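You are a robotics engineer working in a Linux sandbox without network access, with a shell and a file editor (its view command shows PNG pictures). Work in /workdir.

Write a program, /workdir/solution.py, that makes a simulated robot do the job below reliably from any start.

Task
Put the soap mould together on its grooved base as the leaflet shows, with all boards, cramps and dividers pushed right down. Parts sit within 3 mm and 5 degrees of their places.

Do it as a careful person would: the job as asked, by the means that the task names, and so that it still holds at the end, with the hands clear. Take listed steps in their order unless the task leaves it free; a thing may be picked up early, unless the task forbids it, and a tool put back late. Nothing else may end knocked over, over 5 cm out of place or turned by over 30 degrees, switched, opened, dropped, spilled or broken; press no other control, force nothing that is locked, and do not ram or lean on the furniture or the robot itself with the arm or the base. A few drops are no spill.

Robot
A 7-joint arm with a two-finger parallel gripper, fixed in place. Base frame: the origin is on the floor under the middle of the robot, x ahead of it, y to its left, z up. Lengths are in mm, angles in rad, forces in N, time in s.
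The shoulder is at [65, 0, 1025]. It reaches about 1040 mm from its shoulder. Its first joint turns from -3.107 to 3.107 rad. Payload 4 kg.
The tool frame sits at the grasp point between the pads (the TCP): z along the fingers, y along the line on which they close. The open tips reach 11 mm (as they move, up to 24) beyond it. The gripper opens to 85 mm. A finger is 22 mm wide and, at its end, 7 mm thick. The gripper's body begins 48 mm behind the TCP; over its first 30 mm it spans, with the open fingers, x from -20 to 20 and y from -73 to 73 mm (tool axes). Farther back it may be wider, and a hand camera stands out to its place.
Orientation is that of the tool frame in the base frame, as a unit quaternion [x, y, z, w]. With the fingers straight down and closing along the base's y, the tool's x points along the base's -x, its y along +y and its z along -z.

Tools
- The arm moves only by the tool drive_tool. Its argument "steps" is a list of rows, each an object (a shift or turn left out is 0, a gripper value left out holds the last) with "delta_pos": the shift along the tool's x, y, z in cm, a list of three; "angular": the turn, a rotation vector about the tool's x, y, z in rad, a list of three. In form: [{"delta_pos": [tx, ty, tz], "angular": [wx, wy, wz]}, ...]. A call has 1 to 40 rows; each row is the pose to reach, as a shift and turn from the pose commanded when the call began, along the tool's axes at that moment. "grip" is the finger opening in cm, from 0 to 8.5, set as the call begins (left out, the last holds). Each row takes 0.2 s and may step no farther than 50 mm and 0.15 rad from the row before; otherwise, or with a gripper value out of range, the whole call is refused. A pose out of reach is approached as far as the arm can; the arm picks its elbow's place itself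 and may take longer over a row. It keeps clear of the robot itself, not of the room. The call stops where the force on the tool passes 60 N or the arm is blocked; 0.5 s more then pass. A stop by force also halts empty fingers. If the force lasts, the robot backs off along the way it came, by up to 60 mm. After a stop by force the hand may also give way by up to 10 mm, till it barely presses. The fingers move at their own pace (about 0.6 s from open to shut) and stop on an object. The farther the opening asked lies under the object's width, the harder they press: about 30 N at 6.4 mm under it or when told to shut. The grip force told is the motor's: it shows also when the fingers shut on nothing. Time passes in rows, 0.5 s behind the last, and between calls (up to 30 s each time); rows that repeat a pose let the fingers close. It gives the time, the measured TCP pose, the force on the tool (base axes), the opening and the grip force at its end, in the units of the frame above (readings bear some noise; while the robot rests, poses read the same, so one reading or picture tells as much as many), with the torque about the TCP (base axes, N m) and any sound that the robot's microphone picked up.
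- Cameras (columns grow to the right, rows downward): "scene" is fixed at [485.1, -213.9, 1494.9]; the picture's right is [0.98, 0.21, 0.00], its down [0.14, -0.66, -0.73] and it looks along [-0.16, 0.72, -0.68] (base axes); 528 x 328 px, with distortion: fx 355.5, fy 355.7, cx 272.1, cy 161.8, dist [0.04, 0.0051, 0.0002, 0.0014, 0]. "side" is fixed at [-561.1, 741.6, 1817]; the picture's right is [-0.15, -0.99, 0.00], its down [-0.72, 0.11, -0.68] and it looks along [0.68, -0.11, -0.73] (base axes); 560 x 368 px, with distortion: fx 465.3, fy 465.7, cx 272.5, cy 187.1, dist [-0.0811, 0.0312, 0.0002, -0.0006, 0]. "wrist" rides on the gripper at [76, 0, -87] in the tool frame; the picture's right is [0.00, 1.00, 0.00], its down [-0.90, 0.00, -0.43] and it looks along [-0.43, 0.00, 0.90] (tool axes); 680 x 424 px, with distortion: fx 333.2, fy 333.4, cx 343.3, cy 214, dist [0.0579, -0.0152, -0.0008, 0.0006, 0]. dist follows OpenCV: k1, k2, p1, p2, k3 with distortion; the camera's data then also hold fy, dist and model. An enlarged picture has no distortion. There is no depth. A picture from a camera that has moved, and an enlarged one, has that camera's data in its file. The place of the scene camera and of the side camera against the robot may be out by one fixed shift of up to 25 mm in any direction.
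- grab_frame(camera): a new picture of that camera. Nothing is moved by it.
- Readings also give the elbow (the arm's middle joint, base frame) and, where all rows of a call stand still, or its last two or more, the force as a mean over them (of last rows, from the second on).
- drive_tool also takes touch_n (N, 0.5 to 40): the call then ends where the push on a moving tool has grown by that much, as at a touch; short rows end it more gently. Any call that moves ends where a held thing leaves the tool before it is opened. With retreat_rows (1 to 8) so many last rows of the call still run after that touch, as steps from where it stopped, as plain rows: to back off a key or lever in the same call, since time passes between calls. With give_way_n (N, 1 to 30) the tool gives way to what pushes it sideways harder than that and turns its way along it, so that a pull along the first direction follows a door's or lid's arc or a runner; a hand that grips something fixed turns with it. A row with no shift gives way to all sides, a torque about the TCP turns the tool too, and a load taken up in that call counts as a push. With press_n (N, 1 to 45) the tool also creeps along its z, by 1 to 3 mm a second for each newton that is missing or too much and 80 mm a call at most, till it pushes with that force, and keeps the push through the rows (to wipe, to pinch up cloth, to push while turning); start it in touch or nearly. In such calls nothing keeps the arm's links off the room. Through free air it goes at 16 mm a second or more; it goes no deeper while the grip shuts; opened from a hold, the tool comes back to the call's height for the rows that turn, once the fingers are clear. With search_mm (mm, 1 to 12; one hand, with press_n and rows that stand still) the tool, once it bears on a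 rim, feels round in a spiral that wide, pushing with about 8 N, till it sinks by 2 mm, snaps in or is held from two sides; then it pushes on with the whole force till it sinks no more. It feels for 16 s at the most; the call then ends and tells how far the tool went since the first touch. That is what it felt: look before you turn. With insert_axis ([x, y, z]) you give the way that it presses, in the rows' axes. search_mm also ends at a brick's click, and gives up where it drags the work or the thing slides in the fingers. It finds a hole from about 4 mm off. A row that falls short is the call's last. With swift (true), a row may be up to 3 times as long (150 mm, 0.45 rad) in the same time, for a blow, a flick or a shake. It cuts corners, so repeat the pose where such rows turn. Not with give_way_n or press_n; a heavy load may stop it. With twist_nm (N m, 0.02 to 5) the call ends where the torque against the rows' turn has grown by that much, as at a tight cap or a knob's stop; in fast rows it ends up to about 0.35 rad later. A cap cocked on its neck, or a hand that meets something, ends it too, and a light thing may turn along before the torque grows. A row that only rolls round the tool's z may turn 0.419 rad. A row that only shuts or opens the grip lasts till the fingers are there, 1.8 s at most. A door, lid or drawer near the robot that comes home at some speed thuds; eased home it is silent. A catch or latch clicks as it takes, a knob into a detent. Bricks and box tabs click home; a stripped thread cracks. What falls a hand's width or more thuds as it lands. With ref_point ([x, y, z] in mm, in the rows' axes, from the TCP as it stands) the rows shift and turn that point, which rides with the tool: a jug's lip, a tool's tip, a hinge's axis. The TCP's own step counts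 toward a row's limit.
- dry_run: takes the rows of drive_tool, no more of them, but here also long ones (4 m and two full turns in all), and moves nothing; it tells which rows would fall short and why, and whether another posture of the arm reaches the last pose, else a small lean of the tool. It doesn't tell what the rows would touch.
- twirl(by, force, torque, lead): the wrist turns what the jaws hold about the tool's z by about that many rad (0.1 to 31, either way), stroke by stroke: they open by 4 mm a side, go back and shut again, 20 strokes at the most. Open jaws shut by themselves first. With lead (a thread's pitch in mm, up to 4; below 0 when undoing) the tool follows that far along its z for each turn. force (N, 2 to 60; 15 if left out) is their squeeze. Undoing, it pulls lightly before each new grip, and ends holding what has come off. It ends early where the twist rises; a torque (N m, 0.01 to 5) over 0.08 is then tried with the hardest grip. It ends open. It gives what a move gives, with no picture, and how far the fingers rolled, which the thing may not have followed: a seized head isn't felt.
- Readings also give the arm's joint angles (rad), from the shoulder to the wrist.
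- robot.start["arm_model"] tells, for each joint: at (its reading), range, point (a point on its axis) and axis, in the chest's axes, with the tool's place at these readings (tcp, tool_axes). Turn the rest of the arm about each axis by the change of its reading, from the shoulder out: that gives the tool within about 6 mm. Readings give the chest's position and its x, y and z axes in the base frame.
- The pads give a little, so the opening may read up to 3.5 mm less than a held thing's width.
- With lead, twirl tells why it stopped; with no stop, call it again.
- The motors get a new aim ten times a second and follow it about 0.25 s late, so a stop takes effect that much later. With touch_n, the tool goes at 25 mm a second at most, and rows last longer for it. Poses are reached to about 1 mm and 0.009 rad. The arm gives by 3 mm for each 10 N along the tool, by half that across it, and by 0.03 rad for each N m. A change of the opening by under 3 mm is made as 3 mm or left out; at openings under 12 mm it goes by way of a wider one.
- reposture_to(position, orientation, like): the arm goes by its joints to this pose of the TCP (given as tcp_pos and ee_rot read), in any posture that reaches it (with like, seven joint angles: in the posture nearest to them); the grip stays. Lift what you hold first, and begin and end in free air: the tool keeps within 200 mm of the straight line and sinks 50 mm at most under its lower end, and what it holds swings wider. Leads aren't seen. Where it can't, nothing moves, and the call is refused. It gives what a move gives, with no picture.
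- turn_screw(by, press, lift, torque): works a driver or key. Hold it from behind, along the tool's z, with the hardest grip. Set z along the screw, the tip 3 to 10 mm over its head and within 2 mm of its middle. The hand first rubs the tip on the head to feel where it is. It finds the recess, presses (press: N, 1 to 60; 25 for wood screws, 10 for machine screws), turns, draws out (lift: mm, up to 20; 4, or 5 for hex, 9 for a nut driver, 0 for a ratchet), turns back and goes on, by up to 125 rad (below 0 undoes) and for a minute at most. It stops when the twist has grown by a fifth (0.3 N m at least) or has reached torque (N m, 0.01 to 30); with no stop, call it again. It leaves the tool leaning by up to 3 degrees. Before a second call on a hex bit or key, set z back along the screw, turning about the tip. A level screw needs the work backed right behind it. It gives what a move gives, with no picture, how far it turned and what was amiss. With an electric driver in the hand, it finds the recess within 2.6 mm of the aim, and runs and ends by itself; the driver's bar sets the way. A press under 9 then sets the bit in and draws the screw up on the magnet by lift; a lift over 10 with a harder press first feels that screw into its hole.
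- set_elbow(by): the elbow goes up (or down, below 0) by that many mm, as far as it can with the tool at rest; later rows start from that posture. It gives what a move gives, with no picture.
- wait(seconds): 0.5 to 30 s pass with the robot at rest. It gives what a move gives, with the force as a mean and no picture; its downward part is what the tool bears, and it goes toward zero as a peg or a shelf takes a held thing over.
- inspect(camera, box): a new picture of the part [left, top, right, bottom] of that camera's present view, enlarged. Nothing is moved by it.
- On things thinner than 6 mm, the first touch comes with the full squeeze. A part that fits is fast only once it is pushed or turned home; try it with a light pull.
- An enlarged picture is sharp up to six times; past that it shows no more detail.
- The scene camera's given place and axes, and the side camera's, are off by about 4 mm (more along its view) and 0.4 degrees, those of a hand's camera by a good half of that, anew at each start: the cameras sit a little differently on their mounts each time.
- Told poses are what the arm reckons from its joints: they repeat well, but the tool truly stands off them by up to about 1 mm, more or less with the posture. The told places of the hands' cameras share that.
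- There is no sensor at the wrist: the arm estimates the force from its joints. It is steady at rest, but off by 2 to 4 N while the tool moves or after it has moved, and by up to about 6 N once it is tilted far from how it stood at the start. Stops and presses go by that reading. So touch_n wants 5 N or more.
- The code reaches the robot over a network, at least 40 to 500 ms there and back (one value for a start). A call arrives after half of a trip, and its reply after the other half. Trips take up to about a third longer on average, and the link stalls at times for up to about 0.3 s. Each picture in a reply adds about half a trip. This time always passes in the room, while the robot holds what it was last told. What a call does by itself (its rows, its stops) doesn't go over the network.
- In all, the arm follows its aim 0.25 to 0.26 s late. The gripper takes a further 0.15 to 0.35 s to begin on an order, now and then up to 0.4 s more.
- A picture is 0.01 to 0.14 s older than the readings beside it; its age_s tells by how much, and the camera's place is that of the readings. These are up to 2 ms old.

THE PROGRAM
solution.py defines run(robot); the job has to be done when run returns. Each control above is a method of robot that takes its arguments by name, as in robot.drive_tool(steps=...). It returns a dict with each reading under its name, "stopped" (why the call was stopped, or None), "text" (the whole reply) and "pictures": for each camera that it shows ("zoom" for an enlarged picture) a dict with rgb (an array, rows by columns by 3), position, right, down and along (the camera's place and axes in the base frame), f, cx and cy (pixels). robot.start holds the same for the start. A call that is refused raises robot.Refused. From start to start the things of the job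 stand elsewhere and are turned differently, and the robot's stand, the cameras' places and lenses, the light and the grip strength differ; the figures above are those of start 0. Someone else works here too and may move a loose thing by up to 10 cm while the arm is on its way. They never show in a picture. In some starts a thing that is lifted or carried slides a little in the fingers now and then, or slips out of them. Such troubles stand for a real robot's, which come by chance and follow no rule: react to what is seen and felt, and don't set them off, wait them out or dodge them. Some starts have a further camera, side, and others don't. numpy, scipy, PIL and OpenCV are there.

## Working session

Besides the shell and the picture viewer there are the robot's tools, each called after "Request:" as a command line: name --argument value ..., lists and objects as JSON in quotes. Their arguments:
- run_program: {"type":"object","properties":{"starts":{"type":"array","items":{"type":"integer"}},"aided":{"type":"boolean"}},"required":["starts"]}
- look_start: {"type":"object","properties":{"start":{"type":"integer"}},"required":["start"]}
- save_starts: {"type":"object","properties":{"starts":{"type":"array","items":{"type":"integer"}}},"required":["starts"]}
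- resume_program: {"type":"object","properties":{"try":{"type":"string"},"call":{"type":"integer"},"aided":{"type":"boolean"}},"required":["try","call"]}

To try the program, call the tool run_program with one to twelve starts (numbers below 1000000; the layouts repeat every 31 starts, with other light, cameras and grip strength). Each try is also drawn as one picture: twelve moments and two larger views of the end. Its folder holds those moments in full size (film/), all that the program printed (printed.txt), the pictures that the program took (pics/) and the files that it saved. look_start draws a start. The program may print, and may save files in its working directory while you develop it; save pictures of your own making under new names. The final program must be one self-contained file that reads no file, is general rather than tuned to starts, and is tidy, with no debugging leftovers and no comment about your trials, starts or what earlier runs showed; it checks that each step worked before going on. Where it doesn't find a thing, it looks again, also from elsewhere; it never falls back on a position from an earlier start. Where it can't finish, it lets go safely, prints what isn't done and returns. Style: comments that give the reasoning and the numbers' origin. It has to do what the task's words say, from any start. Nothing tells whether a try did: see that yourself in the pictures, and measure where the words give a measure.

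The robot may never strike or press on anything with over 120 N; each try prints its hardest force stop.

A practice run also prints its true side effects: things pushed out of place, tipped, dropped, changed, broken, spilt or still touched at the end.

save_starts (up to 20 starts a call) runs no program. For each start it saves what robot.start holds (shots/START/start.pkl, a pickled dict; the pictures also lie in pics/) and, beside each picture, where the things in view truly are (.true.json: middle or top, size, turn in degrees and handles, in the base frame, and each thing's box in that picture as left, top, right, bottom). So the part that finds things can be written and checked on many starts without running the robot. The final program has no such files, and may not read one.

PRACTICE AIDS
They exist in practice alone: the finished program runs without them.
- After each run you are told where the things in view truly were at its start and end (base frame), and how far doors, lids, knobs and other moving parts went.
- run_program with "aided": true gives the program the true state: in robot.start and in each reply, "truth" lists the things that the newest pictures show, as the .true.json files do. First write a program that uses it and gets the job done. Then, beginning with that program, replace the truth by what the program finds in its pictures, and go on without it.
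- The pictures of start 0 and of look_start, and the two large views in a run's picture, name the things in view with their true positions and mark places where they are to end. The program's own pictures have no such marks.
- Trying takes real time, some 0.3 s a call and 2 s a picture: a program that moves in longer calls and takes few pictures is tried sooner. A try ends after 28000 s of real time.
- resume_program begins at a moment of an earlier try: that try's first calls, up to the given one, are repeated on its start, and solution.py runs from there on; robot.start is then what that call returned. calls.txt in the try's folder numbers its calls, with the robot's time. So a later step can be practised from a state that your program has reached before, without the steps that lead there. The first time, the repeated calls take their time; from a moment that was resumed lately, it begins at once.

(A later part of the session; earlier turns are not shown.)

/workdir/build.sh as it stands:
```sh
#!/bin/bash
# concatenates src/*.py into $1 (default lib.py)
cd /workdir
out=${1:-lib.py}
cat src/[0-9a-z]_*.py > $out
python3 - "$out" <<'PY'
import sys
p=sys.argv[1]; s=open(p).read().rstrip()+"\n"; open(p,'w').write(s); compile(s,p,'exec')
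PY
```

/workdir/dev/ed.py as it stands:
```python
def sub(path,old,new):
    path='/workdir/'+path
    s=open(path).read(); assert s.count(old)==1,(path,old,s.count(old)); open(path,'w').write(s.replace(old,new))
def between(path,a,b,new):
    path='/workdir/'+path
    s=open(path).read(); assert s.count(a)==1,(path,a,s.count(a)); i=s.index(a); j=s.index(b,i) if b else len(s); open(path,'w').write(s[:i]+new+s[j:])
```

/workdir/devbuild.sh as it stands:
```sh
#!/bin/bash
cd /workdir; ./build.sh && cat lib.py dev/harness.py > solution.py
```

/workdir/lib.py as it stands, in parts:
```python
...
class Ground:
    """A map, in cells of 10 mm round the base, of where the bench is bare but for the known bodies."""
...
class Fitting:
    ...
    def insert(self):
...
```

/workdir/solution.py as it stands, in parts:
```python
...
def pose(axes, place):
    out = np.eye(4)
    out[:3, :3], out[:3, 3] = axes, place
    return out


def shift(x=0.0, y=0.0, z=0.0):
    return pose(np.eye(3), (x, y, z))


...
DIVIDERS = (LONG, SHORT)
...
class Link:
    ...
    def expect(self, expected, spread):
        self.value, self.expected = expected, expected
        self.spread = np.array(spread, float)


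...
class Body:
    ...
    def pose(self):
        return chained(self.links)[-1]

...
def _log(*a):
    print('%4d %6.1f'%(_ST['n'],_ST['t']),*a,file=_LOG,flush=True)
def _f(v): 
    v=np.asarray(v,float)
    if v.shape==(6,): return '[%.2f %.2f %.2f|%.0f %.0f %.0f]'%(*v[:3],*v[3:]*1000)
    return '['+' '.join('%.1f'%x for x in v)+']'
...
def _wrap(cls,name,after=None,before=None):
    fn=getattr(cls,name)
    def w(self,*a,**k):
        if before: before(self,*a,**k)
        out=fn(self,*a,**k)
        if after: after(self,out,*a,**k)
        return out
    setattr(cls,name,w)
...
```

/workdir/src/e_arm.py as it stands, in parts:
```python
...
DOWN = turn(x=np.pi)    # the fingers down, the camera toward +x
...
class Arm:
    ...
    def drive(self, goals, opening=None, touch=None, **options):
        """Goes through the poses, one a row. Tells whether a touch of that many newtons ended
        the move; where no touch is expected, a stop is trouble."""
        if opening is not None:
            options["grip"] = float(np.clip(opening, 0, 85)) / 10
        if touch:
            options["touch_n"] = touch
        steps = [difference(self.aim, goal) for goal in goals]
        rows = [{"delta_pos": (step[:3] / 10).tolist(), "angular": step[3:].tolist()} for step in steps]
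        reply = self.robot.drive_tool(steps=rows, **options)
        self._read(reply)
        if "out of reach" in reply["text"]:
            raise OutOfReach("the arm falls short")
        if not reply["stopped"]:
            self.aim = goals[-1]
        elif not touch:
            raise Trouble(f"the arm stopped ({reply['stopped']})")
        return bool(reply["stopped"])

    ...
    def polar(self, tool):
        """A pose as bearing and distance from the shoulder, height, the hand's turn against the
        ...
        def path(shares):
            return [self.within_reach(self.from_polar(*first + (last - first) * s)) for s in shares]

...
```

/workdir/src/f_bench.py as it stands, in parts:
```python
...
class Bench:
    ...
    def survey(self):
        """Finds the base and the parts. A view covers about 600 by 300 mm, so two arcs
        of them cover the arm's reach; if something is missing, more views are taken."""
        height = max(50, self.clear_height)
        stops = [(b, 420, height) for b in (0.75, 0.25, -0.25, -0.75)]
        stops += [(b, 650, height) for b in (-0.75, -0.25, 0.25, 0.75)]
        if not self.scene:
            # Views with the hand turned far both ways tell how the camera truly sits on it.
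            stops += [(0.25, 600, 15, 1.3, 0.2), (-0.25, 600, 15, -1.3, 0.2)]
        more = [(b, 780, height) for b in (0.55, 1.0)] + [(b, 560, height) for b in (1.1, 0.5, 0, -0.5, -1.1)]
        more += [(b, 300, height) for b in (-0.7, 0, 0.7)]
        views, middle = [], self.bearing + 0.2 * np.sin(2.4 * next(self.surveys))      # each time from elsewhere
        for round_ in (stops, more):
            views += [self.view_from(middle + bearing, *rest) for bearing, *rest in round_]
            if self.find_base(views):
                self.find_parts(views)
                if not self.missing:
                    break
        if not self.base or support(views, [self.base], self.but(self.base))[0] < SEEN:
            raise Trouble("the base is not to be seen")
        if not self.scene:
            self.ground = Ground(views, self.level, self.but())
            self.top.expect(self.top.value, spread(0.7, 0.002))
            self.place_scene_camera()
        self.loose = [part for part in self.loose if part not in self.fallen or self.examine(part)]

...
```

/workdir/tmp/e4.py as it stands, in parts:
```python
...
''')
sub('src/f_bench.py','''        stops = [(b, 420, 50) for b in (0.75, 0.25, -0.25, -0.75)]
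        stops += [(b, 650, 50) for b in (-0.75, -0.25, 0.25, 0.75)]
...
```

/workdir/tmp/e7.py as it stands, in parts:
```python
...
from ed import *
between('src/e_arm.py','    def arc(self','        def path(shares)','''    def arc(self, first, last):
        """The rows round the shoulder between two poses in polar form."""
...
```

```bash
cd /workdir && cat > tmp/e.py <<'E'
import sys; sys.path.insert(0,'dev')
from ed import *
sub('src/e_arm.py','''if "out of reach" in reply["text"]:''','''if "out of reach" in reply["text"] or "near the robot's body" in reply["text"]:''')
sub('src/f_bench.py','''        if not self.scene:
            self.ground = Ground(''','''        self.bearing = self.arm.polar(self.base.pose @ DOWN)[0]
        if not self.scene:
            self.ground = Ground(''')
E
python3 tmp/e.py; cat src/g_plan.py
```

```text
# ---------------------------------------------------------------------------------------------
# The plan: where each part goes, and how it is held on the way
# ---------------------------------------------------------------------------------------------

RIM = GROOVE_FLOOR + SIDE.height        # the top of the sides and ends, over the base's underside


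class Seat:
    """A part's place on the base, and the way down to it.

    `gates` are the heights of the part's foot, from the top down, at which it enters a joint.
    The parts in the seats `bounds` hold it lengthwise, and those in `guides` crosswise. The fingers
    let go `early` by so many mm where they would otherwise meet another part.
    """

    def __init__(self, shape, place, gates, bounds=(), guides=(), early=0.0):
        self.shape, self.place, self.gates, self.floor = shape, place, gates, place[2, 3]
        self.release = self.floor + early
        self.bounds, self.guides = bounds, guides
        self.part = None

    def ways_round(self):
        return [self.place] if self.shape.one_sided else [self.place, self.place @ HALF_TURN]

    def takes(self, base, part):
        """Whether a loose part stands on the way into this seat; if so, that way round is kept."""
        for place in self.ways_round():
            off = inverse(base.pose @ place) @ part.pose
            misses = abs(carry(off, self.shape.feet) - self.shape.feet)
            if part.upright and misses[:, :2].max() < 15 and misses[:, 2].min() < self.gates[0] - self.floor - 1:
                self.place = place
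                return True
        return False

    def bearing_points(self, base, neighbours):
        """The points of this seat's middle line that lie in the neighbours, as drawn and as the
        neighbours really sit within their own play."""
        drawn, real = [], []
        for other in neighbours:
            point = carry(self.place, ((inverse(self.place) @ other.place)[0, 3], 0, 0))
            drawn.append(np.r_[point[:2], RIM])
            real.append(carry(inverse(base.pose) @ other.part.pose @ inverse(other.place), drawn[-1]))
        return carry(inverse(self.place), drawn), carry(inverse(self.place), real)

    def aim(self, base, z):
        """Where the part has to be, with its foot at height z, to pass midway between all."""
        along = across = yaw = 0.0
        if self.bounds:
            drawn, real = self.bearing_points(base, self.bounds)
            along = (real - drawn)[:, 0].mean()
        if self.guides:
            drawn, real = self.bearing_points(base, self.guides)
            across = real[:, 1].mean()
            if len(self.guides) == 2:
                yaw = (real[1, 1] - real[0, 1]) / (real[1, 0] - real[0, 0])
        return base.pose @ self.place @ shift(along, across, z - self.floor) @ turn(z=yaw)


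def leaflet():
    """The leaflet's steps in their order, each a list of seats."""
    def both_ways(place):
        return place, HALF_TURN @ place

    def crosswise(x, z):
        return shift(x, 0, z) @ turn(z=np.pi / 2)

    floor, notch = BASE.height, GROOVE_FLOOR + NOTCH_FLOOR
    sides = [Seat(SIDE, place, [floor]) for place in both_ways(shift(0, -SIDE_Y, GROOVE_FLOOR))]
    ends = [Seat(END, place, [RIM], sides, sides) for place in both_ways(crosswise(END_X, floor))]
    cramps = [Seat(CRAMP, place, [RIM, RIM - CRAMP_LEG], sides, sides, early=3.5)
              for place in both_ways(crosswise(CRAMP_X, notch - CRAMP_LEG))]
    long = [Seat(LONG, shift(z=floor), [RIM], ends, ends)]
    shorts = [Seat(SHORT, crosswise(x, floor), [floor + LONG.height, RIM, floor + SLOT_DEPTH],
                   sides + 2 * long, long, early=27) for x in SLOT_X]
    return [sides, ends, cramps, long, shorts]


# How far the finger tips reach under a part's top. Only their last 17 mm are slim, and a cramp
# is let go with its top just 16 mm over the end board, which leaves no room for a finger beside it.
DEPTHS = {SIDE: (30, 17), END: (28, 17), CRAMP: (15,), LONG: (28,), SHORT: (25,)}
PITCHES = (0, 0.15, -0.15, 0.3, -0.3, 0.45, -0.45, 0.65)     # of the hand, in the part's plane
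GAP = 5.5           # between a part and each open finger
OFF_MIDDLE = 60     # held farther from its middle, a board turns between the pads by its weight


class Grasp:
    """A way to hold a shape; `tool` is the tool's pose in the shape's frame.

    The hand comes over the face toward which `face` turns the shape's z, and shuts along where it
    turns the y. The camera is over the end at `sign` times x, and the fingers stand `x` from the
    middle toward that end. A `skew` turns the hand about the tip of one finger, the other deeper.
    """

    def __init__(self, shape, sign, x, pitch, depth, face=np.eye(4), skew=0.0):
        self.shape, self.x, self.pitch, self.depth = shape, x, pitch, depth
        core = shape.core
        _, self.width, height = np.ptp(carry(inverse(face), core.corners), axis=0)
        floor = shift(z=shape.height - core.height / 2) @ face @ shift(z=height / 2 - depth)
        edge = shift(y=np.sign(skew) * self.width / 2)
        self.width *= np.cos(skew)
        floor = floor @ edge @ turn(x=skew) @ shift(y=-np.sign(skew) * self.width / 2) @ turn(z=np.pi * (sign < 0))
        rise = (PAD.length / 2 - TIP_RADIUS) * abs(np.sin(pitch)) + TIP_RADIUS * (1 - np.cos(pitch))
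        tips = floor @ shift(x, 0, rise) @ DOWN @ turn(y=pitch)
        self.tool = tips @ shift(z=-Hand(self.width).tip)
        self.pivot = pose(floor[:3, :3], carry(tips, (0, 0, -depth / 2)))
        # The hand's way out, for each mm that it draws off the face.
        self.out = face[:3, 2] if face[2, 2] > 0.9 else -tips[:3, 2] / np.cos(pitch)
        self.cost = 12 * abs(pitch) + 60 * abs(skew) + abs(x) / (2 if shape in TIGHT else 6) - depth / 2

    def drawn_out(self, place, by):
        return shift(*place[:3, :3] @ self.out * by)

    def at_pick(self, arm, place):
        """The tool's pose, opening and lean at a part that stands there. Beyond its upright reach
        the hand leans across the part, which then tips toward it as the fingers shut."""
        tool, hinge, over = place @ self.tool, place @ self.pivot, self.drawn_out(place, self.depth + 10)
        roll = arm.lean(over @ tool, over @ hinge)[0]
        opening = self.width + 2 * GAP + 45 * abs(roll)
        return hinge @ turn(x=roll) @ inverse(hinge) @ tool, opening, roll

    def roll_at(self, arm, place):
        """How far the held part has to lean for the arm to bring its foot there."""
        return arm.lean(place @ self.tool, place)[0]


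def grasps(shape, mount):
    """The ways to hold a shape by its top. To tell where it is lengthwise, the camera has to see an
    end, slot or groove of it; over the fingers, the picture spans slopes of -0.63 to 0.09."""
    edges = shape.edges
    marks = edges[(edges[:, 0, 2] == shape.height) & (edges[:, 0, 1] != edges[:, 1, 1]), 0]
    places = [x for x in range(-OFF_MIDDLE, OFF_MIDDLE + 1, 5) if abs(x) < shape.length / 2 - 19]
    for way in itertools.product((1, -1), places, PITCHES, DEPTHS[shape]):
        grasp = Grasp(shape, *way)
        _, down, ahead = carry(inverse(grasp.tool @ mount), marks).T
        if ((down > -0.52 * ahead) & (down < 0)).any():
            yield grasp


def obstacles(bodies, near):
    """The points of the bodies that a hand at this point might touch."""
    points = np.concatenate([carry(body.pose, body.shape.outline) for body in bodies])
    return points[np.linalg.norm(points - near, axis=1) < 330]


def repetition(bench, tool):
    """A cost for trying a grasp again much as it has failed before."""
    return sum(150 * np.exp(-np.square(difference(tool, failed) / spread(25, 0.3)).sum()) for failed in bench.failed)


def awkwardness(arm, tool, opening, points):
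    """A cost that grows as the hand comes within 6 mm of a point and as its last joint nears its stop."""
    room = clearance(Hand(opening), tool, points[points[:, 2] > tool[2, 3] - 45])
    return max(6 - room, 0) ** 2 + 10 * max(abs(arm.polar(tool)[3]) - 2.7, 0)


def choose(bench, seats, parts):
    """The seat to fill next, with the part, grasp and way round for it. Parts are shared out
    among all the open seats, so that the last one isn't left with a part that doesn't suit it."""
    arm, shape = bench.arm, seats[0].shape
    ways = list(grasps(shape, bench.mount.value))
    if bench.straddled(parts[0]):       # the hand can't turn round then
        ways = [grasp for grasp in ways if (inverse(arm.pose) @ parts[0].pose @ grasp.tool)[1, 1] > 0]

    def pick_costs(part):
        place = part.pose
        points = obstacles(bench.but(part), carry(place, shape.middle))
        for grasp in ways:
            tool, opening, roll = grasp.at_pick(arm, place)
            yield grasp.cost + 60 * abs(roll) + awkwardness(arm, tool, opening, points) + repetition(bench, tool) / 8

    def put_costs(seat, place):
        points = obstacles(bench.but(*parts), carry(place, shape.middle))
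        over, low = (place @ shift(z=z - seat.floor) for z in (seat.gates[0] + 8, seat.release + 2))
        for grasp in ways:
            yield (400 * abs(grasp.roll_at(arm, over))
                   + awkwardness(arm, low @ grasp.tool, shape.width + 2 * GAP, points))

    picks, best = {part: list(pick_costs(part)) for part in parts}, {}
    for seat in seats:
        puts = np.array([list(put_costs(seat, bench.base.pose @ place)) for place in seat.ways_round()])
        for part in parts:
            costs = puts + picks[part]
            i, j = np.unravel_index(costs.argmin(), costs.shape)
            best[seat, part] = costs[i, j], picks[part][j], seat, part, ways[j], seat.ways_round()[i]
    shares = [[best[pair] for pair in zip(order, parts)] for order in itertools.permutations(seats)]
    share = min(shares, key=lambda moves: sum(move[0] for move in moves))
    return min(share, key=lambda move: move[1])[2:]


# ---------------------------------------------------------------------------------------------
# Setting a fallen part up again
#
# The hand can lean by 45 degrees each way, so one grasp turns a part by a quarter. One that lies
# flat is taken by its edges and stood on its end. Then it can be taken by its faces and set upright.
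# ---------------------------------------------------------------------------------------------

QUARTERS = np.arange(4) * np.pi / 2
HOPELESS = 400          # a cost; a plain turn comes to about 100, a move that is out of reach to over 400
OVERHEAD = 130.0        # mm; from so high over the bench, clear of all that stands on it, a part is set down


def all_grasps(shape):
    faces = [turn(y=angle) for angle in QUARTERS] + [turn(x=angle) for angle in QUARTERS[1::2]]
    for face in faces:
        length, width, height = np.ptp(carry(inverse(face), shape.core.corners), axis=0)
        by_edges = width > shape.width + 1
        places = np.linspace(-1, 1, 2 * int(np.sqrt(length) / 3.3) + 1) * np.clip(length / 2 - 16, 0, 100)
        depths = (max(height - 3, 5), height + 6) if by_edges else (min(height - 3, 28), 12)
        skews = (0, 0.3, -0.3) if by_edges else (0,)
        for *way, skew in itertools.product((1, -1), places, (0, 0.4, -0.4, 0.78, -0.78), depths, skews):
            yield Grasp(shape, *way, face, skew)


def strain(bench, tool, opening):
    """A cost that grows as the hand meets the bench, and as the arm nears its limits there or on
    the way up: its reach, the stops of its wrist, and the straight wrist, at which that flips over."""
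    arm = bench.arm
    lowest = tool[2, 3] + (Hand(opening).boxes * tool[2, :3]).min(1).sum(1).min()
    total = 8 * max(bench.level - 3 - lowest, 0) ** 2 + 50 * np.arccos(-tool[2, 2].clip(-1, 1)) ** 8
    for at in (tool, shift(z=OVERHEAD) @ tool):
        span = np.linalg.norm(carry(at, (0, 0, -WRIST)) - arm.shoulder)
        *_, twist, bend, spin = arm.posture(at)
        yaw = arm.polar(at)[3]
        excess = [(span + 25 - REACH) / 80, bend - 1.8, abs(yaw) - 2.8]
        excess += [abs(twist) - 1.6, abs(spin) - 2.7, abs(spin - yaw) - 2] if bend > 0.6 else [0.1, abs(yaw) - 2]
        total += 2000 * (np.maximum(excess, 0) ** 2).sum()
    return total


def rests(bench, part):
    """Poses to set a part down in, each with a cost for lack of room and for the work that is left."""
    arm, shape = bench.arm, part.shape
    room_at, bench_at = bench.ground.room(bench.but(part)), bench.ground.room([])
    arcs = np.array([[arm.from_polar(bench.bearing + bearing, distance, bench.level)[:3, 3]
                      for bearing in np.arange(-1.1, 1.1, 0.03)] for distance in range(490, 670, 15)])

    def on_bench(lie):
        """The best spots, one near, one midway and one far. Should the part topple there, it had
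        better not go over the bench's edge."""
        points = carry(lie, shape.landmarks[0] - shape.middle)
        toppled = np.outer((0.7, -0.7), lie[:3, 1]) * np.ptp(points[:, 2])
        for spots in arcs.reshape(3, -1, 3):
            costs = (1500 / (room_at(spots[:, None] + points).min(1).clip(0, 90) + 2)
                     + 50 * (bench_at(spots[:, None] + toppled).min(1) < 5))
            spot = np.argmin(costs + 0.01 * np.linalg.norm(spots - bench.base.pose[:3, 3], axis=1))
            yield costs[spot], shift(*spots[spot]) @ shift(z=-points[:, 2].min()) @ lie @ shift(*-shape.middle)

    def next_strain(tool):
        return min(strain(bench, tool @ turn(z=angle), 20) for angle in (0, np.pi))

    def left_flat(place):
        """It has then to be taken by its edges, with the hand leaning along it."""
        over = shift(*carry(place, shape.middle) + (0, 0, 25)) @ turn(z=heading(place)) @ DOWN
        return 250 + sum(next_strain(over @ turn(y=pitch)) for pitch in (0.78, -0.78))

    def left_on_end(place):
        """It has then to be taken by its faces, from over its top edge; if it stands on its end
        already, nothing is gained."""
        grasp = Grasp(shape, np.sign(place[2, 0]), 0, -0.78, 20)
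        return 60 + 250 * (abs(part.pose[2, 0]) > 0.95) + next_strain(place @ grasp.tool)

    for yaw in np.arange(24) * np.pi / 12:
        yield from on_bench(turn(z=yaw))
        for angle in QUARTERS[1::2]:
            yield from ((cost + left_flat(place), place) for cost, place in on_bench(turn(z=yaw) @ turn(x=angle)))
            if shape not in DIVIDERS:
                yield from ((cost + left_on_end(place), place) for cost, place in on_bench(turn(z=yaw) @ turn(y=angle)))
    if shape in DIVIDERS:
        # A divider won't stand on its end alone, but the gap between an end board and its cramp holds it.
        gap = (END_X + END.width / 2 + CRAMP_X - CRAMP.width / 2) / 2
        for x, yaw, angle in itertools.product((gap, -gap), QUARTERS[1::2], QUARTERS[1::2]):
            place = (bench.base.pose @ shift(x, 0, BASE.height + shape.length / 2) @ turn(z=yaw) @ turn(y=angle)
                     @ shift(*-shape.middle))
            yield 20 + left_on_end(place), place


def hardship(bench, part, grasp, place):
    """The cost of holding a part in some place: the arm's strain, and the lack of room for the hand."""
    opening = grasp.width + 2 * GAP
    tools = [grasp.drawn_out(place, by) @ place @ grasp.tool for by in (0, grasp.depth + 20)]
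    total = strain(bench, tools[0], opening) + repetition(bench, tools[0])
    if total < HOPELESS:
        hand, others = Hand(opening), bench.but(part)
        points = obstacles(others, tools[0][:3, 3])
        room = min(clearance(hand, tool, points) for tool in tools)
        tips = carry(tools[0], [(x, y * (opening / 2 + 7), hand.tip - 1) for x in (-10, 10) for y in (-1, 1)])
        sunk = min(clearance(body.shape, body.pose, tips) for body in others)
        total += 3 * max(4 - room, 0) ** 2 + 30 * min(sunk, 0) ** 2
    return total


def by_cost(option):
    return option[0]


def choose_rest(bench, part, picks, limit=HOPELESS, on_end=0):
    """The best of some grasps, each given with its cost so far, and a pose to set the part down in.
    `on_end` is a further cost for standing the part on its end."""
    places = sorted(((cost + on_end * abs(place[2, 0]), place) for cost, place in rests(bench, part)), key=by_cost)
    least, best = limit, None
    for first, grasp in sorted(picks, key=by_cost):
        lever = grasp.pivot[:3, 3] - part.shape.middle
        for left, place in itertools.takewhile(lambda rest: first + rest[0] < least, places):
            steady = abs(lever[0]) < OFF_MIDDLE + 10 or place[2, :3] @ lever > OFF_MIDDLE     # balanced, or hanging
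            if steady and (place @ grasp.tool)[2, 2] < -0.3:
                total = first + left + hardship(bench, part, grasp, place)
                if total < least:
                    least, best = total, (grasp, place)
    return best


def choose_turn(bench, part):
    """A grasp on a fallen part, and a pose nearer to upright to set it down in."""
    ways = [grasp for grasp in all_grasps(part.shape) if (part.pose @ grasp.tool)[2, 2] < -0.3
            and clearance(Hand(grasp.width + 2 * GAP), grasp.tool, part.shape.outline) > 3]
    return choose_rest(bench, part, [(grasp.cost + hardship(bench, part, grasp, part.pose), grasp) for grasp in ways])


def choose_drag(bench, part):
    """A straight way along the bench, past all other things, to where a part can be taken: in
    the open and about 600 mm from the shoulder, the hand can lean most freely."""
    others, place = bench.but(part), part.pose
    room_at, points = bench.ground.room(others), carry(place, part.shape.outline[::3])

    def free(way):
        return min(clearance(body.shape, body.pose, points + way) for body in others) > -2.5

    def cost(way):
        off = np.linalg.norm((points.mean(0) + way - bench.arm.shoulder)[:2]) - 600
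        room = room_at(points + way)
        return off ** 2 / 300 + abs(np.linalg.norm(way) - 90) / 10 + 300 * (room < 3).mean() - min(room.min(), 40)

    angles = heading(place) + np.arange(24) * np.pi / 12
    rays = [list(itertools.takewhile(free, at_level(np.arange(10, 330, 10) * np.exp(1j * a), 0)))[1:] for a in angles]
    ways = sorted((min(ray, key=cost) for ray in rays if ray), key=cost)
    if not ways:
        raise Trouble(f"the {part.shape.name} lies where it can't be taken")
    way = next((way for way in ways if choose_turn(bench, bench.lay(part, shift(*way) @ place))), ways[0])
    bench.lay(part, place)
    return way
```

```bash
cd /workdir && cat > dev/move.py <<'E'

# ---- practice only: falsifies what is believed, as if a thing had been moved
_rng=np.random.default_rng(); _K={'put':int(_rng.integers(0,9)),'pick':int(_rng.integers(0,10))}
def _way(): a=_rng.uniform(0,6.28); return _rng.choice([8,14,25,50,90])*np.array([np.cos(a),np.sin(a),0])
def _mput(j,seat):
    _K['put']-=1
    if _K['put']==-1:
        w=_way(); l=j.bench.base.link; l.expect(l.value@shift(*w),l.spread); _log('MOVED base',_f(w)); _ST.setdefault('troubles',[]).append('%d:MOVED base %s %s'%(_ST['n'],_f(w[:2]),seat.shape.name))
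def _mpick(j,part,g):
    _K['pick']-=1
    if _K['pick']==-1:
        w=_way()
        for p in ([x for x in j.bench.loose if x.shape in DIVIDERS]+[j.bench.holder] if part.shape in DIVIDERS else [part]):
            p.link.expect(shift(*w)@p.link.value,p.link.spread)
        _log('MOVED',part.shape.name,_f(w)); _ST.setdefault('troubles',[]).append('%d:MOVED %s %s'%(_ST['n'],part.shape.name,_f((w@part.pose[:3,:3])[:2])))
_wrap(Job,'put',None,_mput); _wrap(Job,'pick',None,_mpick)
E
./devbuild.sh && cat dev/move.py >> solution.py && python3 -c "import ast;ast.parse(open('solution.py').read())"
```

```text
(no output)
```

Request:
run_program --starts '[121,122,123,124,125,126,127,128]'

```text
start 121: the program ran to its end; ended at 1062 s after 841 calls; force stops 0; side effects: none; picture: runs/042_start121/film.png
truly, at the start (base frame, mm): grooved mould base middle [430.0, 532.0, 747.0], turned -51.0 degrees; long mould side middle [240.0, 657.0, 767.0], turned 42.0 degrees; short mould end middle [139.0, 689.0, 763.0], turned -46.0 degrees; dark wooden cramp middle [319.0, 383.0, 758.0], turned 7.0 degrees; long mould side middle [157.0, 656.0, 767.0], turned 42.0 degrees; short mould end middle [116.0, 794.0, 763.0], turned -8.0 degrees; dark wooden cramp middle [190.0, 497.0, 758.0], turned 159.0 degrees; long white divider middle [565.0, 309.0, 779.0], turned 63.0 degrees; short white divider middle [605.0, 289.0, 779.0], turned -27.0 degrees; short white divider middle [645.0, 269.0, 779.0], turned -27.0 degrees; short white divider middle [685.0, 248.0, 779.0], turned -27.0 degrees
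truly, at the end (base frame, mm): grooved mould base middle [431.0, 532.0, 747.0], turned -51.0 degrees; long mould side middle [479.0, 572.0, 782.0], turned 129.0 degrees; short mould end middle [509.0, 437.0, 785.0], turned 129.0 degrees; dark wooden cramp middle [338.0, 647.0, 803.0], turned -51.0 degrees; long mould side middle [383.0, 493.0, 782.0], turned -51.0 degrees; short mould end middle [354.0, 628.0, 785.0], turned -51.0 degrees; dark wooden cramp middle [524.0, 419.0, 803.0], turned 129.0 degrees; long white divider middle [432.0, 533.0, 793.0], turned 129.0 degrees; short white divider middle [432.0, 532.0, 793.0], turned -51.0 degrees; short white divider middle [394.0, 579.0, 793.0], turned 129.0 degrees; short white divider middle [469.0, 487.0, 793.0], turned -52.0 degrees; divider holder middle [625.0, 279.0, 751.0], turned -27.0 degrees; leaflet middle [624.0, 688.0, 869.0], turned -43.0 degrees
real 1133 s ['55:ng side@15', '78:MOVED long side [13.9 -1.8]', '88:MOVED base [1.0 -7.9] long side', '91:base is no longer where it was', '93:down2', '145:row 27: held thing left tool; commanded ', '191:down0', '192:row 10: held thing left tool; commanded ', '238:down0', '264:down2', '292:row 7: held thing left tool; commanded p', '478:down0', '504:down2', '619:row 9: held thing left tool; commanded p']

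start 122: the program ran to its end; ended at 672 s after 607 calls; force stops 0; side effects: none; picture: runs/042_start122/film.png
truly, at the start (base frame, mm): grooved mould base middle [434.0, 494.0, 757.0], turned -37.0 degrees; long mould side middle [223.0, 616.0, 777.0], turned 46.0 degrees; short mould end middle [60.0, 652.0, 774.0], turned -163.0 degrees; dark wooden cramp middle [358.0, 265.0, 768.0], turned 49.0 degrees; long mould side middle [216.0, 665.0, 777.0], turned 47.0 degrees; short mould end middle [118.0, 706.0, 774.0], turned 67.0 degrees; dark wooden cramp middle [248.0, 462.0, 768.0], turned 46.0 degrees; long white divider middle [571.0, 286.0, 789.0], turned 41.0 degrees; short white divider middle [600.0, 252.0, 789.0], turned -49.0 degrees; short white divider middle [630.0, 218.0, 789.0], turned -49.0 degrees; short white divider middle [660.0, 185.0, 789.0], turned -49.0 degrees
truly, at the end (base frame, mm): grooved mould base middle [434.0, 494.0, 757.0], turned -37.0 degrees; long mould side middle [472.0, 543.0, 792.0], turned 143.0 degrees; short mould end middle [533.0, 420.0, 796.0], turned 143.0 degrees; dark wooden cramp middle [552.0, 405.0, 813.0], turned -37.0 degrees; long mould side middle [398.0, 444.0, 792.0], turned -37.0 degrees; short mould end middle [337.0, 567.0, 796.0], turned -37.0 degrees; dark wooden cramp middle [318.0, 582.0, 814.0], turned -37.0 degrees; long white divider middle [435.0, 494.0, 803.0], turned 143.0 degrees; short white divider middle [388.0, 529.0, 803.0], turned -37.0 degrees; short white divider middle [435.0, 494.0, 803.0], turned -37.0 degrees; short white divider middle [482.0, 458.0, 803.0], turned -37.0 degrees; divider holder middle [615.0, 235.0, 761.0], turned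 -49.0 degrees
real 793 s ['35:row 7: held thing left tool; commanded p', '64:MOVED base [17.9 -46.7] long side', '68:base is no longer where it was', '70:down2', '217:MOVED cramp [5.2 -6.1]', '220:cramp is no longer where it was', '483:divider@69', '595:proud cramp']

start 123: the program ran to its end; ended at 1547 s after 887 calls; force stops 0; side effects: mould side0 on the floor; mould end0 on the floor; mould cramp0 on the floor; mould side1 on the floor; mould end1 on the floor; mould cramp1 on the floor; picture: runs/042_start123/film.png
truly, at the start (base frame, mm): grooved mould base middle [559.0, 205.0, 741.0], turned -77.0 degrees; long mould side middle [544.0, 432.0, 762.0], turned 4.0 degrees; short mould end middle [367.0, 264.0, 758.0], turned -180.0 degrees; dark wooden cramp middle [418.0, 87.0, 752.0], turned -168.0 degrees; long mould side middle [514.0, 483.0, 762.0], turned 7.0 degrees; short mould end middle [607.0, 580.0, 758.0], turned -55.0 degrees; dark wooden cramp middle [408.0, 296.0, 752.0], turned 6.0 degrees; long white divider middle [642.0, -59.0, 773.0], turned 15.0 degrees; short white divider middle [653.0, -102.0, 773.0], turned -75.0 degrees; short white divider middle [664.0, -146.0, 773.0], turned -75.0 degrees; short white divider middle [676.0, -189.0, 773.0], turned -75.0 degrees; divider holder middle [659.0, -124.0, 745.0], turned -75.0 degrees
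truly, at the end (base frame, mm): grooved mould base middle [592.0, -807.0, 78.0], turned 113.0 degrees; long mould side middle [541.0, -827.0, 29.0], turned 113.0 degrees; short mould end middle [550.0, -690.0, 33.0], turned -68.0 degrees; dark wooden cramp middle [658.0, -938.0, 24.0], turned 112.0 degrees; long mould side middle [654.0, -781.0, 54.0], turned -67.0 degrees; short mould end middle [648.0, -916.0, 33.0], turned 112.0 degrees; dark wooden cramp middle [555.0, -619.0, -2.0], turned -80.0 degrees; long white divider middle [599.0, -802.0, 29.0], turned -67.0 degrees; short white divider middle [587.0, -452.0, -8.0], turned -165.0 degrees; short white divider middle [483.0, -213.0, 732.0], turned -85.0 degrees; short white divider middle [748.0, -334.0, -8.0], turned -164.0 degrees
The mould is not finished: the base is not to be seen. Parts not in place: short divider, short divider, short divider.
real 1240 s ['50:ng side@15', '133:MOVED short end [4.8 -13.1]', '136:short end is no longer where it was', '322:MOVED base [86.2 -25.7] short divider', '326:base is no longer where it was', '328:down2', '374:row 3: held thing left tool; commanded p', '415:down1', '416:row 4: held thing left tool; commanded p', '418:down1', '421:short divider has shifted in fingers', '423:short divider has shifted in fingers', '464:base is not to be seen', '502:base is not to be seen', '540:base is not to be seen', '579:base is not to be seen', '617:base is not to be seen', '655:base is not to be seen', '693:base is not to be seen', '731:base is not to be seen', '770:base is not to be seen', '808:base is not to be seen', '846:base is not to be seen', '884:base is not to be seen']

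start 124: the program ran to its end; ended at 584 s after 523 calls; force stops 0; side effects: none; picture: runs/042_start124/film.png
truly, at the start (base frame, mm): grooved mould base middle [446.0, 563.0, 761.0], turned -46.0 degrees; long mould side middle [242.0, 668.0, 781.0], turned 53.0 degrees; short mould end middle [53.0, 782.0, 777.0], turned 26.0 degrees; dark wooden cramp middle [412.0, 373.0, 772.0], turned 66.0 degrees; long mould side middle [187.0, 683.0, 781.0], turned 49.0 degrees; short mould end middle [98.0, 676.0, 777.0], turned -35.0 degrees; dark wooden cramp middle [271.0, 522.0, 772.0], turned 44.0 degrees; long white divider middle [594.0, 336.0, 793.0], turned 32.0 degrees; short white divider middle [618.0, 298.0, 793.0], turned -58.0 degrees; short white divider middle [641.0, 260.0, 793.0], turned -58.0 degrees; short white divider middle [665.0, 221.0, 793.0], turned -58.0 degrees
truly, at the end (base frame, mm): grooved mould base middle [446.0, 563.0, 761.0], turned -46.0 degrees; long mould side middle [402.0, 519.0, 796.0], turned -46.0 degrees; short mould end middle [360.0, 650.0, 799.0], turned -46.0 degrees; dark wooden cramp middle [343.0, 667.0, 817.0], turned 134.0 degrees; long mould side middle [490.0, 605.0, 796.0], turned 134.0 degrees; short mould end middle [532.0, 474.0, 799.0], turned 134.0 degrees; dark wooden cramp middle [549.0, 457.0, 817.0], turned 134.0 degrees; long white divider middle [446.0, 563.0, 807.0], turned 134.0 degrees; short white divider middle [404.0, 605.0, 807.0], turned -46.0 degrees; short white divider middle [487.0, 520.0, 807.0], turned -46.0 degrees; short white divider middle [446.0, 563.0, 807.0], turned -46.0 degrees; divider holder middle [630.0, 279.0, 765.0], turned -58.0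 degrees
real 719 s ['36:MOVED base [-6.7 4.4] long side', '62:ng side@15', '150:MOVED short end [-6.9 4.1]', '497:divider@49']

start 125: the program ran to its end; ended at 1568 s after 861 calls; force stops 0; side effects: none; picture: runs/042_start125/film.png
truly, at the start (base frame, mm): grooved mould base middle [440.0, 413.0, 756.0], turned -52.0 degrees; long mould side middle [267.0, 551.0, 776.0], turned 42.0 degrees; short mould end middle [117.0, 669.0, 773.0], turned 151.0 degrees; dark wooden cramp middle [398.0, 257.0, 767.0], turned 40.0 degrees; long mould side middle [230.0, 600.0, 776.0], turned 39.0 degrees; short mould end middle [274.0, 785.0, 773.0], turned 174.0 degrees; dark wooden cramp middle [229.0, 369.0, 767.0], turned 55.0 degrees; long white divider middle [597.0, 164.0, 788.0], turned 61.0 degrees; short white divider middle [636.0, 143.0, 788.0], turned -29.0 degrees; short white divider middle [676.0, 121.0, 788.0], turned -29.0 degrees; short white divider middle [715.0, 99.0, 788.0], turned -29.0 degrees
truly, at the end (base frame, mm): grooved mould base middle [441.0, 411.0, 756.0], turned -52.0 degrees; long mould side middle [392.0, 372.0, 791.0], turned -52.0 degrees; short mould end middle [365.0, 508.0, 795.0], turned -52.0 degrees; dark wooden cramp middle [350.0, 527.0, 812.0], turned -52.0 degrees; long mould side middle [490.0, 449.0, 791.0], turned 128.0 degrees; short mould end middle [517.0, 314.0, 795.0], turned 128.0 degrees; dark wooden cramp middle [531.0, 295.0, 813.0], turned 128.0 degrees; long white divider middle [442.0, 411.0, 802.0], turned 128.0 degrees; short white divider middle [478.0, 364.0, 802.0], turned -52.0 degrees; short white divider middle [442.0, 411.0, 802.0], turned 128.0 degrees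; short white divider middle [405.0, 457.0, 802.0], turned -53.0 degrees; divider holder middle [657.0, 131.0, 760.0], turned -29.0 degrees; leaflet middle [605.0, 608.0, 878.0], turned -51.0 degrees
real 1516 s ['102:row 6: held thing left tool; commanded p', '156:MOVED short end [-23.2 0.0]', '160:short end is no longer where it was', '207:down0', '226:short end is no longer where it was', '272:down0', '297:down2', '432:MOVED base [-19.3 15.9] long divider', '435:base is no longer where it was', '437:down2', '486:down0', '502:long divider is no longer where it was', '542:down0', '566:down2', '736:row 6: held thing left tool; commanded p', '767:row 6: held thing left tool; commanded p', '828:divider@49']

start 126: the program ran to its end; ended at 800 s after 613 calls; force stops 0; side effects: none; picture: runs/042_start126/film.png
truly, at the start (base frame, mm): grooved mould base middle [473.0, 441.0, 746.0], turned -39.0 degrees; long mould side middle [291.0, 584.0, 766.0], turned 50.0 degrees; short mould end middle [210.0, 741.0, 763.0], turned 40.0 degrees; dark wooden cramp middle [471.0, 235.0, 757.0], turned 64.0 degrees; long mould side middle [283.0, 661.0, 766.0], turned 49.0 degrees; short mould end middle [132.0, 637.0, 763.0], turned 121.0 degrees; dark wooden cramp middle [280.0, 387.0, 757.0], turned 15.0 degrees; long white divider middle [639.0, 201.0, 778.0], turned 53.0 degrees; short white divider middle [675.0, 174.0, 778.0], turned -37.0 degrees; short white divider middle [711.0, 147.0, 778.0], turned -37.0 degrees; short white divider middle [747.0, 120.0, 778.0], turned -37.0 degrees
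truly, at the end (base frame, mm): grooved mould base middle [473.0, 441.0, 746.0], turned -39.0 degrees; long mould side middle [513.0, 490.0, 781.0], turned 141.0 degrees; short mould end middle [570.0, 365.0, 785.0], turned 141.0 degrees; dark wooden cramp middle [359.0, 533.0, 802.0], turned 141.0 degrees; long mould side middle [435.0, 393.0, 781.0], turned -39.0 degrees; short mould end middle [378.0, 519.0, 785.0], turned -39.0 degrees; dark wooden cramp middle [589.0, 350.0, 802.0], turned 141.0 degrees; long white divider middle [474.0, 441.0, 792.0], turned -39.0 degrees; short white divider middle [520.0, 404.0, 792.0], turned -38.0 degrees; short white divider middle [474.0, 441.0, 792.0], turned -39.0 degrees; short white divider middle [429.0, 478.0, 792.0], turned -39.0 degrees; divider holder middle [693.0, 161.0, 750.0], turned -37.0 degrees; leaflet middle [650.0, 589.0, 868.0], turned -46.0 degrees
real 876 s ['253:MOVED base [-0.8 50.0] long divider', '256:base is no longer where it was', '258:down2', '300:long divider is no longer where it was', '326:MOVED long divider [-8.4 0.1]', '339:down0', '364:down2', '406:short divider is no longer where it was']

start 127: the program ran to its end; ended at 618 s after 551 calls; force stops 0; side effects: none; picture: runs/042_start127/film.png
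truly, at the start (base frame, mm): grooved mould base middle [510.0, 441.0, 746.0], turned -48.0 degrees; long mould side middle [360.0, 598.0, 767.0], turned 38.0 degrees; short mould end middle [248.0, 768.0, 763.0], turned 162.0 degrees; dark wooden cramp middle [428.0, 260.0, 757.0], turned 38.0 degrees; long mould side middle [327.0, 617.0, 767.0], turned 40.0 degrees; short mould end middle [256.0, 625.0, 763.0], turned 143.0 degrees; dark wooden cramp middle [312.0, 410.0, 757.0], turned 41.0 degrees; long white divider middle [642.0, 189.0, 778.0], turned 51.0 degrees; short white divider middle [676.0, 160.0, 778.0], turned -39.0 degrees; short white divider middle [711.0, 132.0, 778.0], turned -39.0 degrees; short white divider middle [746.0, 103.0, 778.0], turned -39.0 degrees; divider holder middle [694.0, 146.0, 750.0], turned -39.0 degrees
truly, at the end (base frame, mm): grooved mould base middle [510.0, 441.0, 746.0], turned -48.0 degrees; long mould side middle [556.0, 483.0, 781.0], turned 132.0 degrees; short mould end middle [593.0, 351.0, 785.0], turned 132.0 degrees; dark wooden cramp middle [412.0, 550.0, 803.0], turned 132.0 degrees; long mould side middle [465.0, 400.0, 781.0], turned -48.0 degrees; short mould end middle [428.0, 533.0, 785.0], turned -48.0 degrees; dark wooden cramp middle [610.0, 333.0, 802.0], turned -48.0 degrees; long white divider middle [510.0, 442.0, 792.0], turned 132.0 degrees; short white divider middle [550.0, 399.0, 793.0], turned 132.0 degrees; short white divider middle [510.0, 442.0, 793.0], turned -48.0 degrees; short white divider middle [471.0, 486.0, 793.0], turned -48.0 degrees; divider holder middle [694.0, 146.0, 750.0], turned -39.0 degrees; leaflet middle [775.0, 553.0, 868.0], turned -29.0 degrees
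real 723 s ['26:MOVED long side [12.3 6.7]', '29:long side is no longer where it was', '165:MOVED base [1.6 -7.8] short end', '168:base is no longer where it was', '170:down2']

start 128: the program ran to its end; ended at 2083 s after 1754 calls; force stops 0; side effects: none; picture: runs/042_start128/film.png
truly, at the start (base frame, mm): grooved mould base middle [344.0, 476.0, 749.0], turned -40.0 degrees; long mould side middle [188.0, 625.0, 770.0], turned 47.0 degrees; short mould end middle [52.0, 607.0, 766.0], turned -30.0 degrees; dark wooden cramp middle [269.0, 316.0, 760.0], turned 45.0 degrees; long mould side middle [143.0, 629.0, 770.0], turned 49.0 degrees; short mould end middle [19.0, 743.0, 766.0], turned -80.0 degrees; dark wooden cramp middle [195.0, 441.0, 760.0], turned 48.0 degrees; long white divider middle [564.0, 306.0, 781.0], turned 49.0 degrees; short white divider middle [598.0, 276.0, 781.0], turned -41.0 degrees; short white divider middle [632.0, 247.0, 781.0], turned -41.0 degrees; short white divider middle [666.0, 218.0, 781.0], turned -41.0 degrees; divider holder middle [615.0, 262.0, 753.0], turned -41.0 degrees
truly, at the end (base frame, mm): grooved mould base middle [340.0, 476.0, 749.0], turned -39.0 degrees; long mould side middle [374.0, 529.0, 788.0], turned 141.0 degrees; short mould end middle [242.0, 556.0, 788.0], turned -36.0 degrees; dark wooden cramp middle [223.0, 570.0, 810.0], turned 144.0 degrees; long mould side middle [301.0, 428.0, 784.0], turned -39.0 degrees; short mould end middle [434.0, 402.0, 788.0], turned 144.0 degrees; dark wooden cramp middle [452.0, 387.0, 806.0], turned 144.0 degrees; long white divider middle [337.0, 479.0, 796.0], turned -39.0 degrees; short white divider middle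 [337.0, 479.0, 796.0], turned -39.0 degrees; short white divider middle [383.0, 442.0, 796.0], turned -39.0 degrees; short white divider middle [70.0, 639.0, 773.0], turned -90.0 degrees; leaflet middle [507.0, 781.0, 871.0], turned -26.0 degrees
The mould is not finished: the cramp doesn't stay down. Parts not in place: short divider.
real 2370 s ['254:MOVED base [0.4 -8.0] long divider', '257:base is no longer where it was', '259:down2', '302:MOVED cramp [72.8 -52.7]', '307:cramp is no longer where it was', '359:base is no longer where it was', '428:proud cramp', '433:proud cramp', '438:proud cramp', "441:cramp doesn't stay down", '492:base is no longer where it was', '578:proud cramp', '583:proud cramp', '588:proud cramp', "591:cramp doesn't stay down", '792:divider@49', '863:divider@69', '889:divider@69', '915:divider@69', '941:divider@69', '967:divider@69', "968:short divider doesn't go down", '1037:down2', '1066:base is no longer where it was', '1153:proud cramp', '1158:proud cramp', '1163:proud cramp', "1166:cramp doesn't stay down", '1239:proud cramp', '1244:proud cramp', '1249:proud cramp', "1252:cramp doesn't stay down", '1335:proud cramp', '1340:proud cramp', '1345:proud cramp', "1348:cramp doesn't stay down", '1400:base is no longer where it was', '1486:proud cramp', '1491:proud cramp', '1496:proud cramp', "1499:cramp doesn't stay down", '1582:proud cramp', '1587:proud cramp', '1592:proud cramp', "1595:cramp doesn't stay down", '1647:base is no longer where it was', '1731:proud cramp', '1736:proud cramp', '1741:proud cramp', "1744:cramp doesn't stay down"]
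```

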